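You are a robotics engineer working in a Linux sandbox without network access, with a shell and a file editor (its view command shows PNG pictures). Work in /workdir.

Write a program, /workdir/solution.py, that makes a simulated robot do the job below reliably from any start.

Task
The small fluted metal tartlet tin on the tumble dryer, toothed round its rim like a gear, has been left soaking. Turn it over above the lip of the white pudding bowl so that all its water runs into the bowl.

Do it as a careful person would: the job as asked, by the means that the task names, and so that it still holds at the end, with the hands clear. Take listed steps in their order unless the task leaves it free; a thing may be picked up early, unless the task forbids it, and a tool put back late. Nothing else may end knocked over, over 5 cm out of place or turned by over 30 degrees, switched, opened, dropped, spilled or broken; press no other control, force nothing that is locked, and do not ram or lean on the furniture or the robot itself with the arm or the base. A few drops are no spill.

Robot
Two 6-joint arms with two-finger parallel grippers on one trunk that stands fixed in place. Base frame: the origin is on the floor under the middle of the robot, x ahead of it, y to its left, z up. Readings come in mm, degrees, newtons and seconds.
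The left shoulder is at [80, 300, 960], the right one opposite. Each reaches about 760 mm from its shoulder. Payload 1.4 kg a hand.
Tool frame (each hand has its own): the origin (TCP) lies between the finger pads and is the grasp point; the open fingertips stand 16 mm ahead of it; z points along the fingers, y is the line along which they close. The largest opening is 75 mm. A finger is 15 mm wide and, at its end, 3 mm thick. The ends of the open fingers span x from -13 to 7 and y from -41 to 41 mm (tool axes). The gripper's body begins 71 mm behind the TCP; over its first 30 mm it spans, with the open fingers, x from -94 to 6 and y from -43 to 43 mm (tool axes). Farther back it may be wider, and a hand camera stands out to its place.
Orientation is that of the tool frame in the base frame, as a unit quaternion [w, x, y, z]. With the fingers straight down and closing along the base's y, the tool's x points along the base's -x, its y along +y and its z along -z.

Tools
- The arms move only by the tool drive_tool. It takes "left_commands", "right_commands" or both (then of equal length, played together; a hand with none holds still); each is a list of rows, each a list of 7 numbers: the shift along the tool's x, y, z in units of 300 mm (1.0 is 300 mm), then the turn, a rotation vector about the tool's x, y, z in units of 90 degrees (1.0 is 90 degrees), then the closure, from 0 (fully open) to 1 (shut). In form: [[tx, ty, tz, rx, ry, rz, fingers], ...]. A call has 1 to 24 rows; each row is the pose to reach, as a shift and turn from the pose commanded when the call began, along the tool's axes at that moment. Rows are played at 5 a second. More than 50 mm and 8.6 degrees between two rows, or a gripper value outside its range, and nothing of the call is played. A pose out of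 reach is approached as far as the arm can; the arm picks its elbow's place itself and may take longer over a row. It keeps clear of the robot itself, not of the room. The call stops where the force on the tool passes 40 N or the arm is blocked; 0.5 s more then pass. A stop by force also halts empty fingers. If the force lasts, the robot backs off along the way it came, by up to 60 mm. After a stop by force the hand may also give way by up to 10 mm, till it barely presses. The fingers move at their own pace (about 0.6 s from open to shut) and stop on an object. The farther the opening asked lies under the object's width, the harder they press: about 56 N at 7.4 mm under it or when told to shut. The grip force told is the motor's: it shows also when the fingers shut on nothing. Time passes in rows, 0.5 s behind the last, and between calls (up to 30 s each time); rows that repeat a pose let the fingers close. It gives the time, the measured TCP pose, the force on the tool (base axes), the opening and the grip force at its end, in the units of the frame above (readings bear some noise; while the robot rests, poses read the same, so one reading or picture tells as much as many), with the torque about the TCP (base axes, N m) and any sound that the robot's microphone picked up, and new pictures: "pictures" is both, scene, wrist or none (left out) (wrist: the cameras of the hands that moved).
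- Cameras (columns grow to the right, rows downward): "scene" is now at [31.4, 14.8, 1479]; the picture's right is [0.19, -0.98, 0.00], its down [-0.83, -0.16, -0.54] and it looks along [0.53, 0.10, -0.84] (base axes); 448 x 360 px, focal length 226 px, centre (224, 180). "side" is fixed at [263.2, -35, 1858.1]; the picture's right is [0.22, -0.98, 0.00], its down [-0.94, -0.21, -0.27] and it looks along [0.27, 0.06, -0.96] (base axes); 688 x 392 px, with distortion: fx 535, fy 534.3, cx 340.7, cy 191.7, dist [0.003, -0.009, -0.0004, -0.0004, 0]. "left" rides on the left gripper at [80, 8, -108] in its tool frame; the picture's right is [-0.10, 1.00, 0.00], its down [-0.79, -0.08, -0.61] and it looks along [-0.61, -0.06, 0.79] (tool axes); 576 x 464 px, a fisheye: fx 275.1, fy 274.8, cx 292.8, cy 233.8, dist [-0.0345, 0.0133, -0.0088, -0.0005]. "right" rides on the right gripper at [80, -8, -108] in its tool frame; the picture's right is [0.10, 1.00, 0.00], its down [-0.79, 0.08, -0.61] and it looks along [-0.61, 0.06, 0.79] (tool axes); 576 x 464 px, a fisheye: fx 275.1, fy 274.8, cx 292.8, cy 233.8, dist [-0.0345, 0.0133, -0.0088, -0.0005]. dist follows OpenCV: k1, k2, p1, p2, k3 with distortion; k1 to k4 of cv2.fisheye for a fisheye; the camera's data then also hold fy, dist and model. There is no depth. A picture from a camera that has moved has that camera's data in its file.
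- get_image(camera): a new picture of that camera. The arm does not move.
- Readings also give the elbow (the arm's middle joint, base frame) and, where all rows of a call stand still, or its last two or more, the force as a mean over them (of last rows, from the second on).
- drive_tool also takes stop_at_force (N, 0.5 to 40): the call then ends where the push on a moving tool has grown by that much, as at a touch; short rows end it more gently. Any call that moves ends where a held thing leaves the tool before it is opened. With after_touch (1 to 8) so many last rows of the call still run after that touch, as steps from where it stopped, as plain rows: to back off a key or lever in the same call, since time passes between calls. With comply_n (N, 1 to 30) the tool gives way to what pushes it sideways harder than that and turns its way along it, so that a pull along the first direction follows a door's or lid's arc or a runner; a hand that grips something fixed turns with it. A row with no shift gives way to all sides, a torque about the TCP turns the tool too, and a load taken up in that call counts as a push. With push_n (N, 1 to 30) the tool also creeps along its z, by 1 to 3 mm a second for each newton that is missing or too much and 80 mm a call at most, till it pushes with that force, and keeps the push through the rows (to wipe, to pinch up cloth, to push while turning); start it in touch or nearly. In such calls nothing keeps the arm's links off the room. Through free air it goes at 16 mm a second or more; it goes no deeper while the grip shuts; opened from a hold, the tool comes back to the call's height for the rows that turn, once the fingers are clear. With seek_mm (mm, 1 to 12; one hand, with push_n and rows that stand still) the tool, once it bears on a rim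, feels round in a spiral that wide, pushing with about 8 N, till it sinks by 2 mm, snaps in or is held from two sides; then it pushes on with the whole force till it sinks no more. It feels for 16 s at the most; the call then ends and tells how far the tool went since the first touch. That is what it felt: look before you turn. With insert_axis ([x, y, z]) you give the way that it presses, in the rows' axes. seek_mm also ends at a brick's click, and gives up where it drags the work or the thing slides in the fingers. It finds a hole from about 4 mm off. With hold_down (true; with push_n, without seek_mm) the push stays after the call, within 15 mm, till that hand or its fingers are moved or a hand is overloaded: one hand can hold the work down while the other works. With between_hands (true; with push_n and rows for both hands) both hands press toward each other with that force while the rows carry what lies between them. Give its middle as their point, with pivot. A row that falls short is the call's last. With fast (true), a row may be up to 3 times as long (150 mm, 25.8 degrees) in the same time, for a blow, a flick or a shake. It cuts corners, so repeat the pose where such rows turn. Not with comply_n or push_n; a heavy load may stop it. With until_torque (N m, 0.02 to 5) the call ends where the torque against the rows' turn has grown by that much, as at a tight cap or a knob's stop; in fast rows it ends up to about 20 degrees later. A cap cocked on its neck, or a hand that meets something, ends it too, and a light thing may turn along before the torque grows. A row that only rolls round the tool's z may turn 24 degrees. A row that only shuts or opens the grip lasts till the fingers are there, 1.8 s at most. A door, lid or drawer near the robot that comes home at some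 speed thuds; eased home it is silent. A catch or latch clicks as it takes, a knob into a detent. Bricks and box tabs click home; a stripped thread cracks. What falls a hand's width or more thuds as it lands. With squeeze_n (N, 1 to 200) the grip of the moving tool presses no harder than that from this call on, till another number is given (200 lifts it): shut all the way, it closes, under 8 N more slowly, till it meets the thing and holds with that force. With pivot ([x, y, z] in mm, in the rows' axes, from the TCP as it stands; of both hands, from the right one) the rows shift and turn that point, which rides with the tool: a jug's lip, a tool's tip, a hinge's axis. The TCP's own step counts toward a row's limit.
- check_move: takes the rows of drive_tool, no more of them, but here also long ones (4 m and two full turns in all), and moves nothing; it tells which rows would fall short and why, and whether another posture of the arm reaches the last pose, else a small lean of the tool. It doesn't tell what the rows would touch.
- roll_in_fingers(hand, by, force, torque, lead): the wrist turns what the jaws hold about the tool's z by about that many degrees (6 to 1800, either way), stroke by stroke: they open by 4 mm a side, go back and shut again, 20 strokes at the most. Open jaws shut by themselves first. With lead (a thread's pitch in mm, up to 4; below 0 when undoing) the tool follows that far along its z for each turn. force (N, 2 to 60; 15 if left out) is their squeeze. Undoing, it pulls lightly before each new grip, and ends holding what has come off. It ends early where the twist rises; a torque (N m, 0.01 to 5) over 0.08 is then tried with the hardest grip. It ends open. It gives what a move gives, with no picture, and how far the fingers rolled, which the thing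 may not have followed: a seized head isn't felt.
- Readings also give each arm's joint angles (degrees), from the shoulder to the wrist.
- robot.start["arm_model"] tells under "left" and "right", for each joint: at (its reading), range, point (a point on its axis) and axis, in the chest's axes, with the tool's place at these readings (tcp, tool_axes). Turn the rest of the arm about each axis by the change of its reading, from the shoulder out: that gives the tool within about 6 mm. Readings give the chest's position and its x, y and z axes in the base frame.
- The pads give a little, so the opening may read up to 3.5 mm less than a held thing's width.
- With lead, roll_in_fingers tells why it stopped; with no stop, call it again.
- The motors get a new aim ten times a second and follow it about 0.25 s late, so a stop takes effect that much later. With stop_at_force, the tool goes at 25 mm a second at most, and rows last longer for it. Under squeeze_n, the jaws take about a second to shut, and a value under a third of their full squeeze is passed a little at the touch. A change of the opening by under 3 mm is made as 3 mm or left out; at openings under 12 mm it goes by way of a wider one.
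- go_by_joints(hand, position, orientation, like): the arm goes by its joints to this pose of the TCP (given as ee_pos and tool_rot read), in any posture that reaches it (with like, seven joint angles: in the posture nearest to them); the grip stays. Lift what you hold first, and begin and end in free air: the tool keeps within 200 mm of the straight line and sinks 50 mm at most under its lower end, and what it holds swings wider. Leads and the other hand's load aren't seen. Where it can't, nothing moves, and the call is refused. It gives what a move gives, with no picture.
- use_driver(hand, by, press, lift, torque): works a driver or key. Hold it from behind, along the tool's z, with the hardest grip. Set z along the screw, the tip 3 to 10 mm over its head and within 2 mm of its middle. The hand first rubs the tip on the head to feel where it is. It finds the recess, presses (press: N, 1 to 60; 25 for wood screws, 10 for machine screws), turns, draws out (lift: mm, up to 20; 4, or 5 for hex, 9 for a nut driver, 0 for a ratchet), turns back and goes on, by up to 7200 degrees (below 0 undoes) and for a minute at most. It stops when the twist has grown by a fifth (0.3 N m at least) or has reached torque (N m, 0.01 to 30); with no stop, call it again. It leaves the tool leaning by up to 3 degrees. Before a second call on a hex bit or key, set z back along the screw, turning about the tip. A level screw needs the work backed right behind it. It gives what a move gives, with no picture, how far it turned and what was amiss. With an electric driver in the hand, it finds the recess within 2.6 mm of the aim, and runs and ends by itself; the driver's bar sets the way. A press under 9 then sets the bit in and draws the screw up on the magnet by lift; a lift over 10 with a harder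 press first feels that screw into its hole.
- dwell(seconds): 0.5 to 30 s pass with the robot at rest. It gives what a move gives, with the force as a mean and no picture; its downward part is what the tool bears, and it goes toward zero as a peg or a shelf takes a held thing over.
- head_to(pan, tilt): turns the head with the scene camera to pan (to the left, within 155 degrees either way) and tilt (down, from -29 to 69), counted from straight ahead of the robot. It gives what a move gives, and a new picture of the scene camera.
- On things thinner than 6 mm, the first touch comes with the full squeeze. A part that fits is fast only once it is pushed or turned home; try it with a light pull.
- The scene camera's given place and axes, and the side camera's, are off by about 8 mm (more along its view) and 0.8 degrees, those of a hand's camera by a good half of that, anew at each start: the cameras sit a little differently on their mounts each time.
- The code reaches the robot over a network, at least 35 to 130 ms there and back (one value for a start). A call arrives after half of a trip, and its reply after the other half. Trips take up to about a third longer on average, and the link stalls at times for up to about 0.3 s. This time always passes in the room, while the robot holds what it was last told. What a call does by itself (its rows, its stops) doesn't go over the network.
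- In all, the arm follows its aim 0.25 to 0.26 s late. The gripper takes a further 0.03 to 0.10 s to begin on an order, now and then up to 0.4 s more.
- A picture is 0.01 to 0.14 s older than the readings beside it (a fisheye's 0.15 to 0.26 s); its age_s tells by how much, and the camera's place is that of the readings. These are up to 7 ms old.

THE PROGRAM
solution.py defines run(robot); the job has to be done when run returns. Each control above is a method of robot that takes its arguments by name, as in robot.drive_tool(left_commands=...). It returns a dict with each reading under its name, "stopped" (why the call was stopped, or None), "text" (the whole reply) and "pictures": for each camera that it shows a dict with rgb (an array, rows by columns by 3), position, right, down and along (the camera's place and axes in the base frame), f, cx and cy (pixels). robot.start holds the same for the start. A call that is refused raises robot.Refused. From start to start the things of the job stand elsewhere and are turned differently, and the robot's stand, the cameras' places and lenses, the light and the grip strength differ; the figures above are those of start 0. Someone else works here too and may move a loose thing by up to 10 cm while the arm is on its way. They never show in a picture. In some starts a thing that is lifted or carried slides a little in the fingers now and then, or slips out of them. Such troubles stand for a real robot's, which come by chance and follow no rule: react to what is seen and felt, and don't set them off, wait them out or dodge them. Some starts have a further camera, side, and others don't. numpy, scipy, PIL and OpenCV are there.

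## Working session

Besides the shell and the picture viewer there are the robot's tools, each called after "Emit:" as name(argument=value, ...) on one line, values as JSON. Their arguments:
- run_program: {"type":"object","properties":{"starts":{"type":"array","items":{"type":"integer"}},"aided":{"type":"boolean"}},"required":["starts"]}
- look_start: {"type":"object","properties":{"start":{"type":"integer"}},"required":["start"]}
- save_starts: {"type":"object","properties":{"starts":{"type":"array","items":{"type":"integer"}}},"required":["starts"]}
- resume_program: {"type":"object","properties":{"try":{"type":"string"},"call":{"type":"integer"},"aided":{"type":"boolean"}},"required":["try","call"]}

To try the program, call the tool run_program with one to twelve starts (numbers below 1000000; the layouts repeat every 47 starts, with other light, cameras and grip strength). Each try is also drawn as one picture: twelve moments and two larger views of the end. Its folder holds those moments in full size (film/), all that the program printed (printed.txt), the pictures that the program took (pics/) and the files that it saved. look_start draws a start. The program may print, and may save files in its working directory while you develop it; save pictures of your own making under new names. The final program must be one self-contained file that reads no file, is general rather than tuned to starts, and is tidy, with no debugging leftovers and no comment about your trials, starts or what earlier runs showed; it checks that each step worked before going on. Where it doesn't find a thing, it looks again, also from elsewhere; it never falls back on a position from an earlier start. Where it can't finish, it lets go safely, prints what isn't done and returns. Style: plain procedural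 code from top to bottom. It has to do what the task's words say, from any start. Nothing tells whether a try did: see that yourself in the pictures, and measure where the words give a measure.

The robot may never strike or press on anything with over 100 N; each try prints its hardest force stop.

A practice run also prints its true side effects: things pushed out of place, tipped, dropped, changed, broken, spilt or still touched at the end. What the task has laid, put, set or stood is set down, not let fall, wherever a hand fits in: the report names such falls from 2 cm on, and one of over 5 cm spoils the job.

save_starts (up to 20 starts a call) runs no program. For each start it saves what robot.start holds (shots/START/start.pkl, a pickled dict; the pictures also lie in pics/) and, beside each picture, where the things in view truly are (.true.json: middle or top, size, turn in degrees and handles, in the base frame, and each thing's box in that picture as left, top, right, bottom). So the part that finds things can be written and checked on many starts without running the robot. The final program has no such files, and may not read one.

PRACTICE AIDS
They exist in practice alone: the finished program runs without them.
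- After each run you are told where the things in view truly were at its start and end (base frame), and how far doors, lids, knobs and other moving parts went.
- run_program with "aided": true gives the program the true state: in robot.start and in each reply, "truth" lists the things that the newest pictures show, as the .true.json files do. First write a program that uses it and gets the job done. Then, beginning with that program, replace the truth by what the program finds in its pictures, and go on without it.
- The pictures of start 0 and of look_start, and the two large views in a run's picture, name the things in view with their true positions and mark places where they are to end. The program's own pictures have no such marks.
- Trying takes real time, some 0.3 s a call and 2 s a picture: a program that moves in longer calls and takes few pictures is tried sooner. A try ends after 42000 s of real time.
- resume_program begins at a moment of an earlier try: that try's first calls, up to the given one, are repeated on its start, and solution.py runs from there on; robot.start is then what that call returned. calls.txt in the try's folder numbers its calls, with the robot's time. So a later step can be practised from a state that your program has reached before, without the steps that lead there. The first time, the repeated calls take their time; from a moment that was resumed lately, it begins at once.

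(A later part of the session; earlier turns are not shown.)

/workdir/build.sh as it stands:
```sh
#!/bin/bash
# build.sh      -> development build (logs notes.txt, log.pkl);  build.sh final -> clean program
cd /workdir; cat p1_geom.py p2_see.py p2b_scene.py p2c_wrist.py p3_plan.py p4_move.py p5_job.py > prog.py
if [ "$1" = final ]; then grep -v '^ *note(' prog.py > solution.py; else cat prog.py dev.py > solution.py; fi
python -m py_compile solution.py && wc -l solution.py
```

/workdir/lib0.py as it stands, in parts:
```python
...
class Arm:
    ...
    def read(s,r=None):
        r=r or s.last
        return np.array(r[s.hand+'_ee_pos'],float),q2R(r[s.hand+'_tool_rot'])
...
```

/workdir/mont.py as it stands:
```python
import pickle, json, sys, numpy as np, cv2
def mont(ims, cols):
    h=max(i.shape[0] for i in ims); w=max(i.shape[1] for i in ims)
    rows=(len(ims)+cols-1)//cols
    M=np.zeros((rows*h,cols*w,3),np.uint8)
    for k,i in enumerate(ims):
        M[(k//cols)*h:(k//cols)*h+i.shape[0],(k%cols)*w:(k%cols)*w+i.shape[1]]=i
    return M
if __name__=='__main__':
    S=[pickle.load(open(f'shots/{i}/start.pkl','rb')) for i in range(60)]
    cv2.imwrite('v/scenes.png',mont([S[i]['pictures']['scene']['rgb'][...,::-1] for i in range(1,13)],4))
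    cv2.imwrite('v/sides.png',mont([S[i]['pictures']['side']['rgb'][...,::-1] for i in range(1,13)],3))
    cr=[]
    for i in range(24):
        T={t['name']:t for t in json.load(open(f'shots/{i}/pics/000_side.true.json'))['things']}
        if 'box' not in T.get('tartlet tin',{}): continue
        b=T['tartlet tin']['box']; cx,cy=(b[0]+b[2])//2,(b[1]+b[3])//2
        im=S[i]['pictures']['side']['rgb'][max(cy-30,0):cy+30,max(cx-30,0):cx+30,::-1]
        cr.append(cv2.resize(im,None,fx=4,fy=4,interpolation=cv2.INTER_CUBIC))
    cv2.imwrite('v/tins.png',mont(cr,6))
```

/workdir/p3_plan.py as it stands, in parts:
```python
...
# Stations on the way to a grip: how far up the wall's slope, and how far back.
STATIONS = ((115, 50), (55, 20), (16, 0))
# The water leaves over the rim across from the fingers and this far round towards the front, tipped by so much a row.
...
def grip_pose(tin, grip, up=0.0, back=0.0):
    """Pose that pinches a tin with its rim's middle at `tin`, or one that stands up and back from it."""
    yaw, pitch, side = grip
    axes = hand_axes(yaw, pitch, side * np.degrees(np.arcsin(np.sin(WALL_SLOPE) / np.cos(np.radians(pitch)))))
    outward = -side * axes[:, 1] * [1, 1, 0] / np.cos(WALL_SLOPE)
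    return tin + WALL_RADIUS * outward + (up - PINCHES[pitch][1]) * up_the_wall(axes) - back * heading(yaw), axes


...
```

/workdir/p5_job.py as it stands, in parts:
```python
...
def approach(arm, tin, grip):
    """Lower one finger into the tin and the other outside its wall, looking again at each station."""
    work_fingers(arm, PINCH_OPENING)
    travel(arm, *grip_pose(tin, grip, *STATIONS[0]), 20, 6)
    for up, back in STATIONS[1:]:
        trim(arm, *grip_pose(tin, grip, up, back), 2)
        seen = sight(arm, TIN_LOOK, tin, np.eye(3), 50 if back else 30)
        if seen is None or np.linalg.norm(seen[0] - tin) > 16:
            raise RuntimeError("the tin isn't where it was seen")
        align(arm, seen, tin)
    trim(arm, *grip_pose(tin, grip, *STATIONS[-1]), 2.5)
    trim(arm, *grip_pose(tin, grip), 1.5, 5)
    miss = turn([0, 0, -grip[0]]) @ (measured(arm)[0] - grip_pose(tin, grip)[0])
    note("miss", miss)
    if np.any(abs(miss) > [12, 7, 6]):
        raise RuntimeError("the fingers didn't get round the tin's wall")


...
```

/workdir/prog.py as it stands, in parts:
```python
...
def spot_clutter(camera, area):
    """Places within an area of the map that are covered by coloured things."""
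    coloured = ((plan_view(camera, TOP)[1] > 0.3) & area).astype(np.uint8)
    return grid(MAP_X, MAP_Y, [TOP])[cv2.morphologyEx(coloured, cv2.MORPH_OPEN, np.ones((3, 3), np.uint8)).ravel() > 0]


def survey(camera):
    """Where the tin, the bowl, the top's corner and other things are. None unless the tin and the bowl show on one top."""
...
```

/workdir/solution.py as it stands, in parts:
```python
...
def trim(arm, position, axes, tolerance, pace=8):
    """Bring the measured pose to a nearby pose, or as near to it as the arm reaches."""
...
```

View /workdir/v/ov.png

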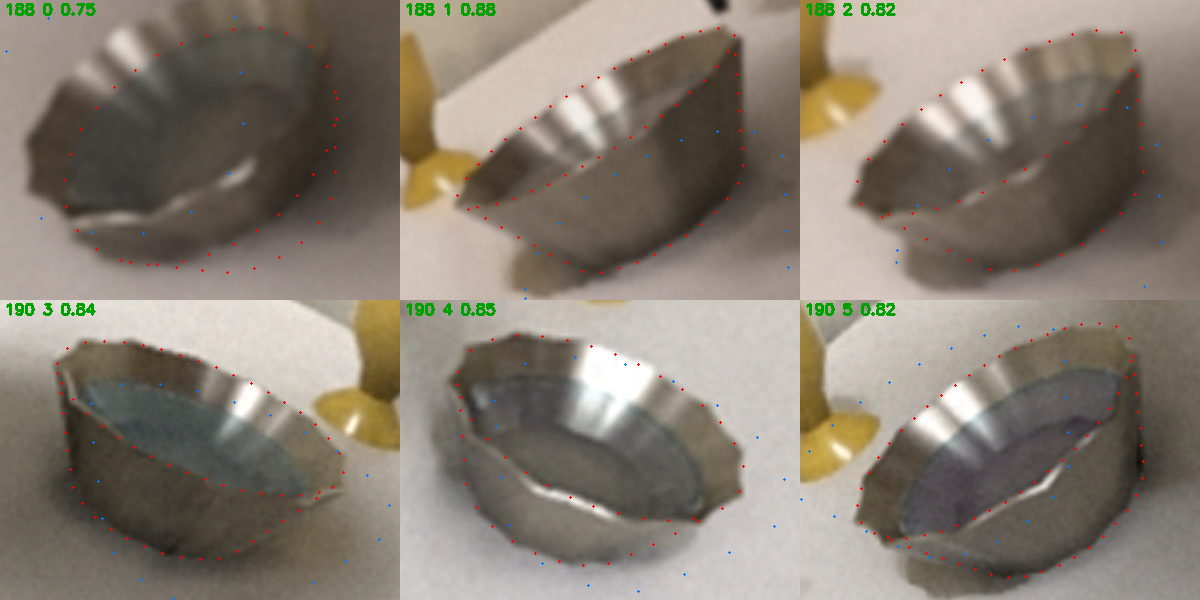

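```bash
cd /workdir && python - <<'EOF'
def sub(f, a, b):
    s = open(f).read()
    assert s.count(a) == 1, (f, a, s.count(a))
    open(f, "w").write(s.replace(a, b))
sub("p3_plan.py","STATIONS = ((115, 50), (55, 20), (16, 0))","STATIONS = ((115, 50), (85, 35), (55, 20), (16, 0))")
sub("p5_job.py","trim(arm, *grip_pose(tin, grip, up, back), 2)","trim(arm, *grip_pose(tin, grip, up, back), 4 if up > 60 else 2)")
EOF
./build.sh final; grep -n "note\|truth\|open(" solution.py; sed -n '/the steps of the job/,$p' solution.py
```

```text
960 solution.py
# ---------------------------------------------------------------- the steps of the job

def look_round(robot):
    """Survey the top, turning the head to other views if the things don't show clearly. None if they don't show at all."""
    best = None
    for pan, tilt in ((-3, 48), (-15, 55), (10, 42)):
        world = survey(robot.head_to(pan=pan, tilt=tilt)["pictures"]["scene"])
        if world and (best is None or world["clearness"] > best["clearness"]):
            best = world
        if best and best["clearness"] > 0.73:
            break
    return best


def look_for_clutter(robot, world):
    """Add things that have come in the way since the survey."""
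    camera = robot.get_image(camera="scene")["pictures"]["scene"]
    world["clutter"] = np.r_[world["clutter"], spot_clutter(camera, world["area"])]


def confirm_tin(arm, world, grip):
    """Look at the tin from above and correct the arm's readings by it. False if the survey has to be made again."""
    position, axes = grip_pose(world["tin"], (grip[0], 40, grip[2]), *STATIONS[0])
    travel(arm, within_reach(arm, position, axes, 16), axes, 25)
    seen = sight(arm, TIN_LOOK, world["tin"], np.eye(3), 70)
    arm["leans"] = []
    if seen is None:
        arm.update(offset=np.zeros(3), lean=np.eye(3))
        return False
    align(arm, seen, world["tin"])
    return np.hypot(*(seen[0] - world["tin"])[:2]) < 18


def approach(arm, tin, grip):
    """Lower one finger into the tin and the other outside its wall, looking again at each station."""
    work_fingers(arm, PINCH_OPENING)
    travel(arm, *grip_pose(tin, grip, *STATIONS[0]), 20, 6)
    for up, back in STATIONS[1:]:
        trim(arm, *grip_pose(tin, grip, up, back), 4 if up > 60 else 2)
        seen = sight(arm, TIN_LOOK, tin, np.eye(3), 50 if back else 30)
        if seen is None or np.linalg.norm(seen[0] - tin) > 16:
            raise RuntimeError("the tin isn't where it was seen")
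        align(arm, seen, tin)
    trim(arm, *grip_pose(tin, grip, *STATIONS[-1]), 2.5)
    trim(arm, *grip_pose(tin, grip), 1.5, 5)
    miss = turn([0, 0, -grip[0]]) @ (measured(arm)[0] - grip_pose(tin, grip)[0])
    if np.any(abs(miss) > [12, 7, 6]):
        raise RuntimeError("the fingers didn't get round the tin's wall")


def measure_hold(arm):
    """Measure how the tin lies in the fingers. A fit that doesn't have its wall between them is passed over."""
    position, axes = measured(arm)
    centre, pose = position + axes @ arm["hold"][0], axes @ arm["hold"][1]
    seen = sight(arm, TIN_LOOK, centre, pose, 30)
    if seen and abs(np.linalg.norm(seen[0] - position) - WALL_RADIUS) < 9:
        swung = np.linalg.norm(turn_between(pose, seen[1])) > 5
        arm["hold"] = axes.T @ (seen[0] - position), axes.T @ (seen[1] if swung else pose)


def check_hold(arm):
    """Measure the hold, and raise RuntimeError if too little of the wall is left in it. From the next grip, less will do."""
    measure_hold(arm)
    if arm["hold"][0] @ arm["hold"][1][:, 2] < arm["least_depth"]:
        arm["least_depth"] = max(arm["least_depth"] - 2, -8.5)
        raise RuntimeError("the tin has slid to the fingertips")


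def let_go(arm):
    """Open the fingers and draw them up out of the tin."""
    arm["hold"] = None
    work_fingers(arm, PINCH_OPENING)
    position, axes = measured(arm)
    glide(arm, *led(arm, position + 70 * up_the_wall(axes) - 10 * heading(facing(axes)[0]), axes), 10)


def pinch(arm, world, grip):
    """Shut the fingers on the tin's wall, if possible on a flat of it rather than on a corner. Gives the grip."""
    for tries_left in (2, 1, 0):
        approach(arm, world["tin"], grip)
        work_fingers(arm, 0)
        if not gripping(arm):
            raise RuntimeError("the fingers shut beside the tin's wall")
        cost, other_grip = best_grip(world, arm, world["tin"], *grip[1:], shun=grip[0])
        if finger_gap(arm) < 3.5 or not tries_left or cost > 220:
            break
        let_go(arm)
        grip = other_grip
    position, axes = measured(arm)
    arm["hold"] = planned_hold(*grip[1:])[0], axes.T
    return grip


def level_pose(arm, place, yaw):
    """Pose that holds the tin level with its rim's middle at a place."""
    x, y, z = arm["hold"][1][:, 2]
    axes = hand_axes(yaw, np.degrees(np.arcsin(-z)), np.degrees(np.arctan2(y, -x)))
    return place - axes @ arm["hold"][0], axes


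def carry(arm, world, place, yaw, watch):
    """Take the tin, level, to a place: up till all things are cleared, across, and down.

    Before each stage `watch` (measure_hold or check_hold) looks how the tin then lies in the fingers.
    """
    for stage in ("up", "across", "down"):
        watch(arm)
        start, start_axes = measured(arm)
        start_axes = level_pose(arm, start, facing(start_axes)[0])[1]
        position, axes = level_pose(arm, place, yaw)
        spin, points = turn_between(start_axes, axes), held_points(arm["hold"])
        way = [((start + share * (position - start)) * [1, 1, 0], turn(share * spin) @ start_axes)
               for share in np.linspace(0, 1, 25)]
        height = max(position[2], *(30 - headroom(world, points, pose, 30) for pose in way))
        if np.hypot(*(position - start)[:2]) > 70:
            height = max(height, TOP + CLUTTER_HEIGHT + 20 - (points @ axes[2]).min())
        if stage == "down":
            trim(arm, position, axes, 3)
        elif height > start[2] + 10 or tilt_of(arm["hold"], measured(arm)[1]) > 5:
            rise(arm, max(height, start[2]), start_axes, 10)
        if stage == "across":
            travel(arm, within_reach(arm, np.r_[position[:2], height], axes, 8), axes, 12)


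def free_place(arm, world, wanted, yaw):
    """The place nearest to the wanted one that is clear of other things, well on the top and easy to reach."""
    look_for_clutter(arm["robot"], world)
    points = held_points(arm["hold"])

    def cost(place):
        pose = level_pose(arm, place, yaw)
        x, y, _ = place - world["corner"]
        crowding = sum(extra for berth, extra in ((24, 15), (16, 25), (8, 100)) if headroom(world, points, pose, berth) < -6)
        overhang = max(0, 42 - x, y + 42, 42 - TOP_WIDTH - y)
        return np.linalg.norm(place - wanted) + crowding + 6 * overhang + 2 * max(0, 22 - reach_left(arm, *pose)[0])

    return min(wanted + grid(range(-60, 61, 10), range(-60, 61, 10), [0]), key=cost)


def has_landed(heights):
    """Whether a hand that is lowered step by step has stopped sinking. The higher it stops, the longer it has to stand."""
    return any(len(heights) > steps and heights[-1 - steps] - heights[-1] < 3 and heights[-1] < highest
               for steps, highest in ((3, 12), (6, 25)))


def set_down(arm, world, place, yaw):
    """Lower the tin till the top takes it, and let go."""
    place = free_place(arm, world, place, yaw)
    carry(arm, world, place + 40 * UP, yaw, measure_hold)
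    measure_hold(arm)
    position, axes = level_pose(arm, place, yaw)
    glide(arm, *led(arm, position + 18 * UP, axes), 6)
    heights = [measured(arm)[0][2] - position[2]]
    while not has_landed(heights):
        if len(heights) > 20:
            raise RuntimeError("the tin didn't come to rest on the top")
        aim, aim_axes = commanded(arm)
        drive(arm, [(aim - 3 * UP, aim_axes)])
        heights.append(measured(arm)[0][2] - position[2])
    aim, aim_axes = commanded(arm)
    drive(arm, [(aim + 8 * UP, aim_axes)])
    let_go(arm)


def measure_bowl(arm, world, span):
    """Measure the bowl's lip with the hand camera. True if it is within `span` of where it was thought to be."""
    seen = sight(arm, BOWL_LOOK, world["bowl"], np.eye(3), span)
    if seen is None or np.linalg.norm(seen[0] - world["bowl"]) > span:
        return False
    world["bowl"] = seen[0]
    return True


def pour_poses(arm, world, pitch):
    """The poses of the pour, for the tin as it now lies in the fingers."""
    check_hold(arm)
    poses = plan_pour(world, arm)
    if poses is None:
        arm["too_steep"] = pitch
        raise RuntimeError("the bowl is out of reach with this grip")
    return poses


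def reach_bowl(arm, world, pitch):
    """Find the bowl from a little way off, go over it and make sure that it is still there. Gives the poses of the pour."""
    for stand_off in (110, 150, 120):
        yaw = bearing(arm, world["bowl"])
        place = world["bowl"] - stand_off * heading(yaw)
        place[2] = 0
        yaw -= 20 * np.sign(arm["hold"][0][1])
        position, axes = level_pose(arm, place, yaw)
        place[2] = LIP_LEVEL + 45 - position[2] - (held_points(arm["hold"]) @ axes[2]).min()
        carry(arm, world, place, yaw, check_hold)
        if measure_bowl(arm, world, 135):
            position, axes = pour_poses(arm, world, pitch)[0]
            carry(arm, world, position + axes @ arm["hold"][0], facing(axes)[0], check_hold)
            if measure_bowl(arm, world, 25):
                poses = pour_poses(arm, world, pitch)
                trim(arm, *poses[0], 3)
                return poses
    raise RuntimeError("the bowl isn't where it was seen")


def pour(arm, world, poses):
    """Tip the tin slowly over the bowl, turn it over, let it drain and turn it back."""
    for first in range(1, len(poses), 6):
        drive(arm, [led(arm, *pose) for pose in poses[first:first + 6]])
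    trim(arm, *poses[-1], 5)
    arm["robot"].dwell(seconds=2)
    world["emptied"] = tilt_of(arm["hold"], measured(arm)[1]) > 80
    back = poses[::-1]
    for first in range(1, len(back), 20):
        drive(arm, [(position + 10 * UP, axes) for position, axes in back[first:first + 20]])


def handle_tin(arms, arm, world, grip):
    """Pick the tin up and either empty it and stand it back, or stand it where a second grip reaches the bowl."""
    if not confirm_tin(arm, world, grip):
        return
    look_for_clutter(arm["robot"], world)
    plan = plan_move(world, arms)
    if not plan or plan[0] is not arm:
        return
    _, grip, relay = plan
    yaw, pitch, side = pinch(arm, world, grip)
    check_hold(arm)
    position, axes = measured(arm)
    rise(arm, position[2] + 30, axes, 5)
    if relay is None:
        pour(arm, world, reach_bowl(arm, world, pitch))
        set_down(arm, world, world["tin"], yaw)
    else:
        set_down(arm, world, relay, best_grip(world, arm, relay, pitch, side)[1][0])


def withdraw(arm, world=None, yaw=None):
    """Stand the tin back if it is still held, draw the fingers out of it if they are in it, and park the hand."""
    for attempt in range(4):
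        try:
            if arm["hold"] is not None:
                set_down(arm, world, world["tin"] - 25 * attempt * heading(yaw), yaw)
            elif arm["closure"] > 0 and measured(arm)[0][2] < RIM_LEVEL + 40:
                let_go(arm)
            park(arm)
            return
        except RuntimeError as trouble:
            print("Trouble:", trouble)


def report(arms, first, last, emptied):
    """Say how the job stands, by the first and the last survey."""
    if any(arm["dropped"] for arm in arms):
        print("The tin slipped out of the fingers on the way; water may have been spilt.")
    if any(arm["hold"] is not None for arm in arms):
        print("Not done: the tin couldn't be set down" + ("." if emptied else ", and it isn't emptied."))
    elif not emptied:
        print("Not done: the tin isn't emptied;", "no way of doing it worked." if last else "it or the bowl isn't to be seen.")
    elif last is None:
        print("Not sure: the tin was turned over above the bowl, but the two aren't seen standing on the dryer.")
    elif last["shade"] < first["shade"] + 0.04:
        print("Not sure: the tin was turned over above the bowl, but no water is seen in the bowl.")
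    else:
        print("Done: the water is in the bowl, and the empty tin stands on the dryer.")


def run(robot):
    arms = [new_arm(robot, hand) for hand in SIDE]
    for arm in arms:
        withdraw(arm)
        correct_mount(arm)
    first = world = look_round(robot)
    emptied = False
    for _ in range(12):
        plan = world and plan_move(world, arms)
        if not plan:
            break
        arm, grip, _ = plan
        try:
            handle_tin(arms, arm, world, grip)
        except RuntimeError as trouble:
            print("Trouble:", trouble)
        withdraw(arm, world, grip[0])
        emptied = world.get("emptied", False)
        world = look_round(robot)
        if emptied or arm["hold"] is not None:
            break
    report(arms, first, world, emptied)
```

```bash
cd /workdir && cmp solution.py <(grep -v '^ *note(' prog.py) && echo "solution.py is the final build"; cat > t42.py <<'EOF'
for f in ('p1_geom','p2_see','p2b_scene'): exec(open(f+'.py').read())
import pickle,glob
from PIL import Image
seen=set(); out=[]
for d in sorted(glob.glob('runs/0*')):
    n=int(d.split('start')[1])
    if n in seen or n<100: continue
    try: L=pickle.load(open(d+'/log.pkl','rb'))
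    except Exception: continue
    H=[e[3]['pictures']['scene'] for e in L if e[0]=='head_to']
    if not H: continue
    seen.add(n); w=survey(H[0])
    if w is None: out.append(f'{n}:NONE'); continue
    tree=cKDTree(np.r_[w['clutter'],[[0,0,0]]]); worst=0
    for f in sorted(glob.glob(d+'/film/*.png'))[1:]:
        rgb=np.array(Image.open(f).convert('RGB'))
        if rgb.shape!=H[0]['rgb'].shape: worst=-1; break
        c=spot_clutter(dict(H[0],rgb=rgb),w['area'])
        if len(c): worst=max(worst,int((tree.query(c)[0]>15).sum()))
    G=[e[3]['pictures']['scene'] for e in L if e[0]=='get_image' and 'scene' in e[3]['pictures']]
    g=max([int((tree.query(spot_clutter(c,w['area']))[0]>15).sum()) for c in G],default=-1)
    out.append(f'{n}:{worst}/{g}')
print(' '.join(out))
EOF
python t42.py
```

```text
solution.py is the final build
103:-1/-1 104:-1/-1 105:-1/-1 107:-1/-1 108:-1/-1 109:-1/-1 110:-1/-1 111:-1/-1 112:-1/-1 113:-1/-1 114:-1/-1 115:-1/-1 116:-1/-1 117:-1/-1 118:-1/-1 119:-1/-1 167:-1/-1 168:-1/-1 169:-1/-1 170:-1/-1 171:-1/-1 172:-1/-1 173:-1/-1 193:-1/0 197:-1/0 203:-1/0 213:-1/0 222:-1/0 223:-1/0 228:-1/0 230:-1/0 188:-1/0 189:-1/0 190:-1/0 191:-1/0 192:-1/0 194:-1/0 195:-1/0 196:-1/0 198:-1/0 199:-1/0 200:-1/0 201:-1/0
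```

Emit:
run_program(starts=[109,204,205,206,207,210,211,212], aided=false)

```text
start 109: the program ran to its end; ended at 249 s after 170 calls; force stops 0; side effects: none; picture: runs/036_start109/film.png
truly, at the start (base frame, mm): tartlet tin middle [634.0, 141.0, 863.0], turned 104.0 degrees; pudding bowl middle [731.0, -83.0, 880.0], turned -115.0 degrees; tumble dryer start button middle [344.0, -235.0, 760.0], slid to -0.0 (shut 0.0, open 2.0); tumble dryer water tank middle [418.0, 208.0, 768.0], slid to 0.0 (shut 0.0, open 200.0); washing machine start button middle [364.0, 395.0, 760.0], slid to -0.0 (shut 0.0, open 2.0); tumble dryer power button middle [344.0, -130.0, 760.0], slid to -0.0 (shut 0.0, open 2.0); washing machine power button middle [364.0, 500.0, 760.0], slid to -0.0 (shut 0.0, open 2.0); sock middle [619.0, 498.0, 855.0], its own corners (two of the hem, then the upper outer ends) [[476.0, 627.0, 859.0], [553.0, 436.0, 852.0], [800.0, 413.0, 853.0], [799.0, 493.0, 855.0]], the middle of its top edge [571.0, 518.0, 852.0], 100% lying open; tumble dryer program dial middle [336.0, 25.0, 776.0], turned to -0.0 degrees (shut 0.0, open 315.0); egg cup middle [747.0, 200.0, 877.0], turned -180.0 degrees; washing machine program dial middle [356.0, 655.0, 776.0], turned to -0.0 degrees (shut 0.0, open 315.0)
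truly, at the end (base frame, mm): tartlet tin middle [429.0, 125.0, 863.0], turned 137.0 degrees; pudding bowl middle [731.0, -83.0, 880.0], turned -115.0 degrees; sock middle [619.0, 498.0, 855.0], its own corners (two of the hem, then the upper outer ends) [[476.0, 627.0, 859.0], [553.0, 436.0, 852.0], [800.0, 413.0, 853.0], [799.0, 493.0, 855.0]], the middle of its top edge [571.0, 518.0, 852.0], 100% lying open; tumble dryer water tank middle [418.0, 208.0, 768.0], slid to 0.0 (shut 0.0, open 200.0); washing machine program dial middle [356.0, 655.0, 776.0], turned to -0.0 degrees (shut 0.0, open 315.0); egg cup middle [747.0, 200.0, 877.0], turned -180.0 degrees
truly, parts that move: tumble dryer start button slides from 0 (shut) to 2 (open) mm: -0 at the start, -0 to -0 on the way, -0 at the end; tumble dryer water tank slides from 0 (shut) to 200 (open) mm: 0 at the start, 0 to 0 on the way, 0 at the end; washing machine start button slides from 0 (shut) to 2 (open) mm: -0 at the start, -0 to -0 on the way, -0 at the end; tumble dryer power button slides from 0 (shut) to 2 (open) mm: -0 at the start, -0 to -0 on the way, -0 at the end; washing machine power button slides from 0 (shut) to 2 (open) mm: -0 at the start, -0 to -0 on the way, -0 at the end; tumble dryer program dial turns from 0 (shut) to 315 (open) degrees: -0 at the start, -0 to -0 on the way, -0 at the end; washing machine program dial turns from 0 (shut) to 315 (open) degrees: -0 at the start, -0 to -0 on the way, -0 at the end; tumble dryer door turns from 0 (shut) to 130 (open) degrees: 0 at the start, 0 to 0 on the way, 0 at the end
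Done: the water is in the bowl, and the empty tin stands on the dryer.

start 204: the program ran to its end; ended at 202 s after 151 calls; force stops 0; side effects: none; picture: runs/036_start204/film.png
truly, at the start (base frame, mm): tartlet tin middle [581.0, 148.0, 863.0], turned 121.0 degrees; pudding bowl middle [469.0, -126.0, 880.0], turned -76.0 degrees; tumble dryer start button middle [344.0, -285.0, 760.0], slid to -0.0 (shut 0.0, open 2.0); washing machine start button middle [364.0, 345.0, 760.0], slid to -0.0 (shut 0.0, open 2.0); tumble dryer power button middle [344.0, -180.0, 760.0], slid to -0.0 (shut 0.0, open 2.0); tumble dryer water tank middle [418.0, 158.0, 768.0], slid to 0.0 (shut 0.0, open 200.0); washing machine power button middle [364.0, 450.0, 760.0], slid to -0.0 (shut 0.0, open 2.0); sock middle [619.0, 448.0, 855.0], its own corners (two of the hem, then the upper outer ends) [[476.0, 577.0, 859.0], [553.0, 386.0, 852.0], [800.0, 363.0, 853.0], [799.0, 443.0, 855.0]], the middle of its top edge [571.0, 468.0, 852.0], 100% lying open; egg cup middle [670.0, 243.0, 877.0], turned -180.0 degrees; tumble dryer program dial middle [336.0, -25.0, 776.0], turned to -0.0 degrees (shut 0.0, open 315.0); washing machine program dial middle [356.0, 605.0, 776.0], turned to -0.0 degrees (shut 0.0, open 315.0)
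truly, at the end (base frame, mm): tartlet tin middle [587.0, 148.0, 863.0], turned 126.0 degrees; pudding bowl middle [469.0, -126.0, 880.0], turned -76.0 degrees; sock middle [619.0, 448.0, 855.0], its own corners (two of the hem, then the upper outer ends) [[476.0, 577.0, 859.0], [553.0, 386.0, 852.0], [800.0, 363.0, 853.0], [799.0, 443.0, 855.0]], the middle of its top edge [571.0, 468.0, 852.0], 100% lying open; washing machine program dial middle [356.0, 605.0, 776.0], turned to -0.0 degrees (shut 0.0, open 315.0); egg cup middle [670.0, 243.0, 877.0], turned -180.0 degrees; tumble dryer water tank middle [418.0, 158.0, 768.0], slid to 0.0 (shut 0.0, open 200.0); sock middle [619.0, 718.0, 855.0], its own corners (two of the hem, then the upper outer ends) [[476.0, 847.0, 859.0], [553.0, 656.0, 852.0], [800.0, 633.0, 853.0], [799.0, 713.0, 855.0]], the middle of its top edge [571.0, 738.0, 852.0], 100% lying open
truly, parts that move: tumble dryer start button slides from 0 (shut) to 2 (open) mm: -0 at the start, -0 to -0 on the way, -0 at the end; washing machine start button slides from 0 (shut) to 2 (open) mm: -0 at the start, -0 to -0 on the way, -0 at the end; tumble dryer power button slides from 0 (shut) to 2 (open) mm: -0 at the start, -0 to -0 on the way, -0 at the end; tumble dryer water tank slides from 0 (shut) to 200 (open) mm: 0 at the start, 0 to 0 on the way, 0 at the end; washing machine power button slides from 0 (shut) to 2 (open) mm: -0 at the start, -0 to -0 on the way, -0 at the end; tumble dryer program dial turns from 0 (shut) to 315 (open) degrees: -0 at the start, -0 to -0 on the way, -0 at the end; washing machine program dial turns from 0 (shut) to 315 (open) degrees: -0 at the start, -0 to -0 on the way, -0 at the end
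Trouble: the tin has slid to the fingertips
Done: the water is in the bowl, and the empty tin stands on the dryer.

start 205: the program ran to its end; ended at 134 s after 94 calls; force stops 0; side effects: none; picture: runs/036_start205/film.png
truly, at the start (base frame, mm): tartlet tin middle [578.0, 134.0, 863.0], turned -110.0 degrees; pudding bowl middle [585.0, -16.0, 880.0], turned 111.0 degrees; tumble dryer start button middle [344.0, -285.0, 760.0], slid to -0.0 (shut 0.0, open 2.0); washing machine start button middle [364.0, 345.0, 760.0], slid to -0.0 (shut 0.0, open 2.0); tumble dryer power button middle [344.0, -180.0, 760.0], slid to -0.0 (shut 0.0, open 2.0); tumble dryer water tank middle [418.0, 158.0, 768.0], slid to 0.0 (shut 0.0, open 200.0); washing machine power button middle [364.0, 450.0, 760.0], slid to -0.0 (shut 0.0, open 2.0); sock middle [619.0, 448.0, 855.0], its own corners (two of the hem, then the upper outer ends) [[476.0, 577.0, 859.0], [553.0, 386.0, 852.0], [800.0, 363.0, 853.0], [799.0, 443.0, 855.0]], the middle of its top edge [571.0, 468.0, 852.0], 100% lying open; tumble dryer program dial middle [336.0, -25.0, 776.0], turned to -0.0 degrees (shut 0.0, open 315.0); washing machine program dial middle [356.0, 605.0, 776.0], turned to -0.0 degrees (shut 0.0, open 315.0); egg cup middle [817.0, 150.0, 877.0], turned -180.0 degrees
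truly, at the end (base frame, mm): tartlet tin middle [583.0, 132.0, 863.0], turned -114.0 degrees; pudding bowl middle [556.0, -72.0, 880.0], turned 112.0 degrees; sock middle [619.0, 448.0, 855.0], its own corners (two of the hem, then the upper outer ends) [[476.0, 577.0, 859.0], [553.0, 386.0, 852.0], [800.0, 363.0, 853.0], [799.0, 443.0, 855.0]], the middle of its top edge [571.0, 468.0, 852.0], 100% lying open; washing machine program dial middle [356.0, 605.0, 776.0], turned to -0.0 degrees (shut 0.0, open 315.0); tumble dryer water tank middle [418.0, 158.0, 768.0], slid to 0.0 (shut 0.0, open 200.0); sock middle [619.0, 718.0, 855.0], its own corners (two of the hem, then the upper outer ends) [[476.0, 847.0, 859.0], [553.0, 656.0, 852.0], [800.0, 633.0, 853.0], [799.0, 713.0, 855.0]], the middle of its top edge [571.0, 738.0, 852.0], 100% lying open
truly, parts that move: tumble dryer start button slides from 0 (shut) to 2 (open) mm: -0 at the start, -0 to -0 on the way, -0 at the end; washing machine start button slides from 0 (shut) to 2 (open) mm: -0 at the start, -0 to -0 on the way, -0 at the end; tumble dryer power button slides from 0 (shut) to 2 (open) mm: -0 at the start, -0 to -0 on the way, -0 at the end; tumble dryer water tank slides from 0 (shut) to 200 (open) mm: 0 at the start, 0 to 0 on the way, 0 at the end; washing machine power button slides from 0 (shut) to 2 (open) mm: -0 at the start, -0 to -0 on the way, -0 at the end; tumble dryer program dial turns from 0 (shut) to 315 (open) degrees: -0 at the start, -0 to -0 on the way, -0 at the end; washing machine program dial turns from 0 (shut) to 315 (open) degrees: -0 at the start, -0 to -0 on the way, -0 at the end
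Done: the water is in the bowl, and the empty tin stands on the dryer.

start 206: the program ran to its end; ended at 135 s after 96 calls; force stops 0; side effects: none; picture: runs/036_start206/film.png
truly, at the start (base frame, mm): tartlet tin middle [518.0, 52.0, 863.0], turned -80.0 degrees; pudding bowl middle [636.0, -146.0, 880.0], turned -164.0 degrees; tumble dryer start button middle [344.0, -285.0, 760.0], slid to -0.0 (shut 0.0, open 2.0); washing machine start button middle [364.0, 345.0, 760.0], slid to -0.0 (shut 0.0, open 2.0); tumble dryer power button middle [344.0, -180.0, 760.0], slid to -0.0 (shut 0.0, open 2.0); tumble dryer water tank middle [418.0, 158.0, 768.0], slid to 0.0 (shut 0.0, open 200.0); washing machine power button middle [364.0, 450.0, 760.0], slid to -0.0 (shut 0.0, open 2.0); sock middle [619.0, 448.0, 855.0], its own corners (two of the hem, then the upper outer ends) [[476.0, 577.0, 859.0], [553.0, 386.0, 852.0], [800.0, 363.0, 853.0], [799.0, 443.0, 855.0]], the middle of its top edge [571.0, 468.0, 852.0], 100% lying open; tumble dryer program dial middle [336.0, -25.0, 776.0], turned to -0.0 degrees (shut 0.0, open 315.0); washing machine program dial middle [356.0, 605.0, 776.0], turned to -0.0 degrees (shut 0.0, open 315.0)
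truly, at the end (base frame, mm): tartlet tin middle [524.0, 56.0, 863.0], turned -90.0 degrees; pudding bowl middle [636.0, -146.0, 880.0], turned -164.0 degrees; washing machine power button middle [364.0, 450.0, 760.0], slid to -0.0 (shut 0.0, open 2.0); washing machine start button middle [364.0, 345.0, 760.0], slid to -0.0 (shut 0.0, open 2.0); sock middle [619.0, 448.0, 855.0], its own corners (two of the hem, then the upper outer ends) [[476.0, 577.0, 859.0], [553.0, 386.0, 852.0], [800.0, 363.0, 853.0], [799.0, 443.0, 855.0]], the middle of its top edge [571.0, 468.0, 852.0], 100% lying open; tumble dryer start button middle [344.0, -285.0, 760.0], slid to -0.0 (shut 0.0, open 2.0); washing machine program dial middle [356.0, 605.0, 776.0], turned to -0.0 degrees (shut 0.0, open 315.0); tumble dryer power button middle [344.0, -180.0, 760.0], slid to -0.0 (shut 0.0, open 2.0); tumble dryer water tank middle [418.0, 158.0, 768.0], slid to 0.0 (shut 0.0, open 200.0); sock middle [619.0, 718.0, 855.0], its own corners (two of the hem, then the upper outer ends) [[476.0, 847.0, 859.0], [553.0, 656.0, 852.0], [800.0, 633.0, 853.0], [799.0, 713.0, 855.0]], the middle of its top edge [571.0, 738.0, 852.0], 100% lying open
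truly, parts that move: tumble dryer start button slides from 0 (shut) to 2 (open) mm: -0 at the start, -0 to -0 on the way, -0 at the end; washing machine start button slides from 0 (shut) to 2 (open) mm: -0 at the start, -0 to -0 on the way, -0 at the end; tumble dryer power button slides from 0 (shut) to 2 (open) mm: -0 at the start, -0 to -0 on the way, -0 at the end; tumble dryer water tank slides from 0 (shut) to 200 (open) mm: 0 at the start, 0 to 0 on the way, 0 at the end; washing machine power button slides from 0 (shut) to 2 (open) mm: -0 at the start, -0 to -0 on the way, -0 at the end; tumble dryer program dial turns from 0 (shut) to 315 (open) degrees: -0 at the start, -0 to -0 on the way, -0 at the end; washing machine program dial turns from 0 (shut) to 315 (open) degrees: -0 at the start, -0 to -0 on the way, -0 at the end
Done: the water is in the bowl, and the empty tin stands on the dryer.

start 207: the program ran to its end; ended at 137 s after 99 calls; force stops 0; side effects: none; picture: runs/036_start207/film.png
truly, at the start (base frame, mm): tartlet tin middle [465.0, -4.0, 863.0], turned -93.0 degrees; pudding bowl middle [613.0, -96.0, 880.0], turned -80.0 degrees; tumble dryer start button middle [394.0, -235.0, 760.0], slid to -0.0 (shut 0.0, open 2.0); washing machine start button middle [414.0, 395.0, 760.0], slid to -0.0 (shut 0.0, open 2.0); tumble dryer water tank middle [468.0, 208.0, 768.0], slid to 0.0 (shut 0.0, open 200.0); tumble dryer power button middle [394.0, -130.0, 760.0], slid to -0.0 (shut 0.0, open 2.0); washing machine power button middle [414.0, 500.0, 760.0], slid to -0.0 (shut 0.0, open 2.0); tumble dryer program dial middle [386.0, 25.0, 776.0], turned to -0.0 degrees (shut 0.0, open 315.0); sock middle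 [669.0, 498.0, 855.0], its own corners (two of the hem, then the upper outer ends) [[526.0, 627.0, 859.0], [603.0, 436.0, 852.0], [850.0, 413.0, 853.0], [849.0, 493.0, 855.0]], the middle of its top edge [621.0, 518.0, 852.0], 100% lying open; washing machine program dial middle [406.0, 655.0, 776.0], turned to -0.0 degrees (shut 0.0, open 315.0); egg cup middle [720.0, 57.0, 877.0], turned -180.0 degrees
truly, at the end (base frame, mm): tartlet tin middle [476.0, -1.0, 863.0], turned -92.0 degrees; pudding bowl middle [613.0, -96.0, 880.0], turned -80.0 degrees; washing machine start button middle [414.0, 395.0, 760.0], slid to -0.0 (shut 0.0, open 2.0); washing machine power button middle [414.0, 500.0, 760.0], slid to -0.0 (shut 0.0, open 2.0); tumble dryer start button middle [394.0, -235.0, 760.0], slid to -0.0 (shut 0.0, open 2.0); tumble dryer water tank middle [468.0, 208.0, 768.0], slid to 0.0 (shut 0.0, open 200.0); sock middle [669.0, 498.0, 855.0], its own corners (two of the hem, then the upper outer ends) [[526.0, 627.0, 859.0], [603.0, 436.0, 852.0], [850.0, 413.0, 853.0], [849.0, 493.0, 855.0]], the middle of its top edge [621.0, 518.0, 852.0], 100% lying open; washing machine program dial middle [406.0, 655.0, 776.0], turned to -0.0 degrees (shut 0.0, open 315.0)
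truly, parts that move: tumble dryer start button slides from 0 (shut) to 2 (open) mm: -0 at the start, -0 to -0 on the way, -0 at the end; washing machine start button slides from 0 (shut) to 2 (open) mm: -0 at the start, -0 to -0 on the way, -0 at the end; tumble dryer water tank slides from 0 (shut) to 200 (open) mm: 0 at the start, 0 to 0 on the way, 0 at the end; tumble dryer power button slides from 0 (shut) to 2 (open) mm: -0 at the start, -0 to -0 on the way, -0 at the end; washing machine power button slides from 0 (shut) to 2 (open) mm: -0 at the start, -0 to -0 on the way, -0 at the end; tumble dryer program dial turns from 0 (shut) to 315 (open) degrees: -0 at the start, -0 to -0 on the way, -0 at the end; washing machine program dial turns from 0 (shut) to 315 (open) degrees: -0 at the start, -0 to -0 on the way, -0 at the end; tumble dryer door turns from 0 (shut) to 130 (open) degrees: 0 at the start, 0 to 0 on the way, 0 at the end
Done: the water is in the bowl, and the empty tin stands on the dryer.

start 210: the program ran to its end; ended at 112 s after 79 calls; force stops 0; side effects: none; picture: runs/036_start210/film.png
truly, at the start (base frame, mm): tartlet tin middle [538.0, 78.0, 863.0], turned 56.0 degrees; pudding bowl middle [656.0, -70.0, 880.0], turned -176.0 degrees; tumble dryer start button middle [444.0, -285.0, 760.0], slid to -0.0 (shut 0.0, open 2.0); washing machine start button middle [464.0, 345.0, 760.0], slid to -0.0 (shut 0.0, open 2.0); tumble dryer power button middle [444.0, -180.0, 760.0], slid to -0.0 (shut 0.0, open 2.0); washing machine power button middle [464.0, 450.0, 760.0], slid to -0.0 (shut 0.0, open 2.0); tumble dryer water tank middle [518.0, 158.0, 768.0], slid to 0.0 (shut 0.0, open 200.0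); tumble dryer program dial middle [436.0, -25.0, 776.0], turned to -0.0 degrees (shut 0.0, open 315.0); washing machine program dial middle [456.0, 605.0, 776.0], turned to -0.0 degrees (shut 0.0, open 315.0); sock middle [719.0, 448.0, 855.0], its own corners (two of the hem, then the upper outer ends) [[576.0, 577.0, 859.0], [653.0, 386.0, 852.0], [900.0, 363.0, 853.0], [899.0, 443.0, 855.0]], the middle of its top edge [671.0, 468.0, 852.0], 100% lying open; egg cup middle [770.0, 249.0, 877.0], turned -180.0 degrees
truly, at the end (base frame, mm): tartlet tin middle [540.0, 81.0, 863.0], turned 60.0 degrees; pudding bowl middle [656.0, -70.0, 880.0], turned -176.0 degrees; washing machine power button middle [464.0, 450.0, 760.0], slid to -0.0 (shut 0.0, open 2.0); washing machine start button middle [464.0, 345.0, 760.0], slid to -0.0 (shut 0.0, open 2.0); tumble dryer start button middle [444.0, -285.0, 760.0], slid to -0.0 (shut 0.0, open 2.0); washing machine program dial middle [456.0, 605.0, 776.0], turned to -0.0 degrees (shut 0.0, open 315.0); tumble dryer power button middle [444.0, -180.0, 760.0], slid to -0.0 (shut 0.0, open 2.0); sock middle [719.0, 448.0, 855.0], its own corners (two of the hem, then the upper outer ends) [[576.0, 577.0, 859.0], [653.0, 386.0, 852.0], [900.0, 363.0, 853.0], [899.0, 443.0, 855.0]], the middle of its top edge [671.0, 468.0, 852.0], 100% lying open; tumble dryer water tank middle [518.0, 158.0, 768.0], slid to 0.0 (shut 0.0, open 200.0); egg cup middle [770.0, 249.0, 877.0], turned -180.0 degrees
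truly, parts that move: tumble dryer start button slides from 0 (shut) to 2 (open) mm: -0 at the start, -0 to -0 on the way, -0 at the end; washing machine start button slides from 0 (shut) to 2 (open) mm: -0 at the start, -0 to -0 on the way, -0 at the end; tumble dryer power button slides from 0 (shut) to 2 (open) mm: -0 at the start, -0 to -0 on the way, -0 at the end; washing machine power button slides from 0 (shut) to 2 (open) mm: -0 at the start, -0 to -0 on the way, -0 at the end; tumble dryer water tank slides from 0 (shut) to 200 (open) mm: 0 at the start, 0 to 0 on the way, 0 at the end; tumble dryer program dial turns from 0 (shut) to 315 (open) degrees: -0 at the start, -0 to -0 on the way, -0 at the end; washing machine program dial turns from 0 (shut) to 315 (open) degrees: -0 at the start, -0 to -0 on the way, -0 at the end; tumble dryer door turns from 0 (shut) to 130 (open) degrees: 0 at the start, 0 to 0 on the way, 0 at the end
Done: the water is in the bowl, and the empty tin stands on the dryer.

start 211: the program ran to its end; ended at 165 s after 121 calls; force stops 0; side effects: none; picture: runs/036_start211/film.png
truly, at the start (base frame, mm): tartlet tin middle [679.0, 115.0, 863.0], turned -67.0 degrees; pudding bowl middle [630.0, -110.0, 880.0], turned 85.0 degrees; tumble dryer start button middle [444.0, -335.0, 760.0], slid to -0.0 (shut 0.0, open 2.0); washing machine start button middle [464.0, 295.0, 760.0], slid to -0.0 (shut 0.0, open 2.0); tumble dryer power button middle [444.0, -230.0, 760.0], slid to -0.0 (shut 0.0, open 2.0); washing machine power button middle [464.0, 400.0, 760.0], slid to -0.0 (shut 0.0, open 2.0); tumble dryer program dial middle [436.0, -75.0, 776.0], turned to -0.0 degrees (shut 0.0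, open 315.0); tumble dryer water tank middle [518.0, 108.0, 768.0], slid to 0.0 (shut 0.0, open 200.0); washing machine program dial middle [456.0, 555.0, 776.0], turned to -0.0 degrees (shut 0.0, open 315.0); sock middle [719.0, 398.0, 855.0], its own corners (two of the hem, then the upper outer ends) [[576.0, 527.0, 859.0], [653.0, 336.0, 852.0], [900.0, 313.0, 853.0], [899.0, 393.0, 855.0]], the middle of its top edge [671.0, 418.0, 852.0], 100% lying open
truly, at the end (base frame, mm): tartlet tin middle [689.0, 119.0, 863.0], turned -47.0 degrees; pudding bowl middle [630.0, -110.0, 880.0], turned 85.0 degrees; tumble dryer start button middle [444.0, -335.0, 760.0], slid to -0.0 (shut 0.0, open 2.0); washing machine program dial middle [456.0, 555.0, 776.0], turned to -0.0 degrees (shut 0.0, open 315.0); tumble dryer power button middle [444.0, -230.0, 760.0], slid to -0.0 (shut 0.0, open 2.0); sock middle [719.0, 398.0, 855.0], its own corners (two of the hem, then the upper outer ends) [[576.0, 527.0, 859.0], [653.0, 336.0, 852.0], [900.0, 313.0, 853.0], [899.0, 393.0, 855.0]], the middle of its top edge [671.0, 418.0, 852.0], 100% lying open; tumble dryer program dial middle [436.0, -75.0, 776.0], turned to -0.0 degrees (shut 0.0, open 315.0); tumble dryer water tank middle [518.0, 108.0, 768.0], slid to 0.0 (shut 0.0, open 200.0); sock middle [719.0, 668.0, 855.0], its own corners (two of the hem, then the upper outer ends) [[576.0, 797.0, 859.0], [653.0, 606.0, 852.0], [900.0, 583.0, 853.0], [899.0, 663.0, 855.0]], the middle of its top edge [671.0, 688.0, 852.0], 100% lying open
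truly, parts that move: tumble dryer start button slides from 0 (shut) to 2 (open) mm: -0 at the start, -0 to -0 on the way, -0 at the end; washing machine start button slides from 0 (shut) to 2 (open) mm: -0 at the start, -0 to -0 on the way, -0 at the end; tumble dryer power button slides from 0 (shut) to 2 (open) mm: -0 at the start, -0 to -0 on the way, -0 at the end; washing machine power button slides from 0 (shut) to 2 (open) mm: -0 at the start, -0 to -0 on the way, -0 at the end; tumble dryer program dial turns from 0 (shut) to 315 (open) degrees: -0 at the start, -0 to -0 on the way, -0 at the end; tumble dryer water tank slides from 0 (shut) to 200 (open) mm: 0 at the start, 0 to 0 on the way, 0 at the end; washing machine program dial turns from 0 (shut) to 315 (open) degrees: -0 at the start, -0 to -0 on the way, -0 at the end
Done: the water is in the bowl, and the empty tin stands on the dryer.

start 212: the program ran to its end; ended at 136 s after 101 calls; force stops 0; side effects: none; picture: runs/036_start212/film.png
truly, at the start (base frame, mm): tartlet tin middle [503.0, 157.0, 863.0], turned -75.0 degrees; pudding bowl middle [629.0, 56.0, 880.0], turned 180.0 degrees; tumble dryer start button middle [394.0, -285.0, 760.0], slid to -0.0 (shut 0.0, open 2.0); washing machine start button middle [414.0, 345.0, 760.0], slid to -0.0 (shut 0.0, open 2.0); tumble dryer power button middle [394.0, -180.0, 760.0], slid to -0.0 (shut 0.0, open 2.0); tumble dryer water tank middle [468.0, 158.0, 768.0], slid to 0.0 (shut 0.0, open 200.0); washing machine power button middle [414.0, 450.0, 760.0], slid to -0.0 (shut 0.0, open 2.0); tumble dryer program dial middle [386.0, -25.0, 776.0], turned to -0.0 degrees (shut 0.0, open 315.0); sock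 middle [669.0, 448.0, 855.0], its own corners (two of the hem, then the upper outer ends) [[526.0, 577.0, 859.0], [603.0, 386.0, 852.0], [850.0, 363.0, 853.0], [849.0, 443.0, 855.0]], the middle of its top edge [621.0, 468.0, 852.0], 100% lying open; washing machine program dial middle [406.0, 605.0, 776.0], turned to -0.0 degrees (shut 0.0, open 315.0); egg cup middle [720.0, 236.0, 877.0], turned -180.0 degrees
truly, at the end (base frame, mm): tartlet tin middle [508.0, 148.0, 863.0], turned -84.0 degrees; pudding bowl middle [629.0, 56.0, 880.0], turned 180.0 degrees; tumble dryer start button middle [394.0, -285.0, 760.0], slid to -0.0 (shut 0.0, open 2.0); sock middle [669.0, 448.0, 855.0], its own corners (two of the hem, then the upper outer ends) [[526.0, 577.0, 859.0], [603.0, 386.0, 852.0], [850.0, 363.0, 853.0], [849.0, 443.0, 855.0]], the middle of its top edge [621.0, 468.0, 852.0], 100% lying open; washing machine program dial middle [406.0, 605.0, 776.0], turned to -0.0 degrees (shut 0.0, open 315.0); tumble dryer water tank middle [468.0, 158.0, 768.0], slid to 0.0 (shut 0.0, open 200.0); tumble dryer power button middle [394.0, -180.0, 760.0], slid to -0.0 (shut 0.0, open 2.0); egg cup middle [720.0, 236.0, 877.0], turned -180.0 degrees
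truly, parts that move: tumble dryer start button slides from 0 (shut) to 2 (open) mm: -0 at the start, -0 to -0 on the way, -0 at the end; washing machine start button slides from 0 (shut) to 2 (open) mm: -0 at the start, -0 to -0 on the way, -0 at the end; tumble dryer power button slides from 0 (shut) to 2 (open) mm: -0 at the start, -0 to -0 on the way, -0 at the end; tumble dryer water tank slides from 0 (shut) to 200 (open) mm: 0 at the start, 0 to 0 on the way, 0 at the end; washing machine power button slides from 0 (shut) to 2 (open) mm: -0 at the start, -0 to -0 on the way, -0 at the end; tumble dryer program dial turns from 0 (shut) to 315 (open) degrees: -0 at the start, -0 to -0 on the way, -0 at the end; washing machine program dial turns from 0 (shut) to 315 (open) degrees: -0 at the start, -0 to -0 on the way, -0 at the end
Done: the water is in the bowl, and the empty tin stands on the dryer.
```

```bash
cd /workdir; ls runs/036_start205/pics | grep png | tr '\n' ' '; ls runs/036_start205/film; head -c 600 runs/036_start205/calls.txt; python - <<'EOF'
import glob,cv2,numpy as np
from mont import mont
ims=[]
for f in sorted(glob.glob('/workdir/runs/036_start205/film/*.png')):
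    im=cv2.imread(f); h,w=im.shape[:2]
    c=cv2.resize(im[int(h*.3):int(h*.72),int(w*.2):int(w*.7)],(320,220),interpolation=cv2.INTER_CUBIC); cv2.putText(c,f.split('/')[-1][3:-4],(4,16),0,0.6,(0,0,255),2); ims.append(c)
cv2.imwrite('/workdir/v/m.png',mont(ims,4))
EOF
```

```text
000_left.png 000_right.png 000_scene.png 000_side.png 003_left.png 007_right.png 008_scene.png 010_left.png 011_scene.png 016_left.png 018_left.png 021_left.png 027_left.png 030_left.png 033_left.png 036_left.png 037_left.png 039_left.png 040_left.png 041_left.png 044_left.png 047_left.png 048_left.png 052_left.png 056_left.png 057_left.png 058_left.png 059_left.png 060_left.png 063_left.png 065_left.png 066_left.png 085_scene.png 086_left.png 087_left.png 091_left.png 094_left.png 113_scene.png 00_0s.png
01_11s.png
02_21s.png
03_40s.png
04_53s.png
05_64s.png
06_77s.png
07_88s.png
08_103s.png
09_116s.png
10_130s.png
11_134s.png
1 1.8 s drive_tool
2 4.5 s drive_tool
3 4.6 s get_image
4 6.5 s drive_tool
5 9.2 s drive_tool
6 9.3 s get_image
7 10.6 s head_to
8 14.7 s drive_tool
9 14.8 s get_image
10 15.7 s get_image
11 18.2 s drive_tool
12 19.2 s drive_tool
13 20.8 s drive_tool
14 21.0 s get_image
15 23.4 s drive_tool
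16 23.6 s get_image
17 26.2 s drive_tool
18 26.4 s get_image
19 28.3 s drive_tool
20 29.4 s drive_tool
21 30.2 s drive_tool
22 32.7 s drive_tool
23 32.8 s get_image
24 35.2 s drive_tool
25 37.1 s drive_tool
26 37.2 s get_image
27 40.0 s drive_tool
28 40.2 s get_image
29 43.6 s drive_tool
30 44.7 s drive_too
```

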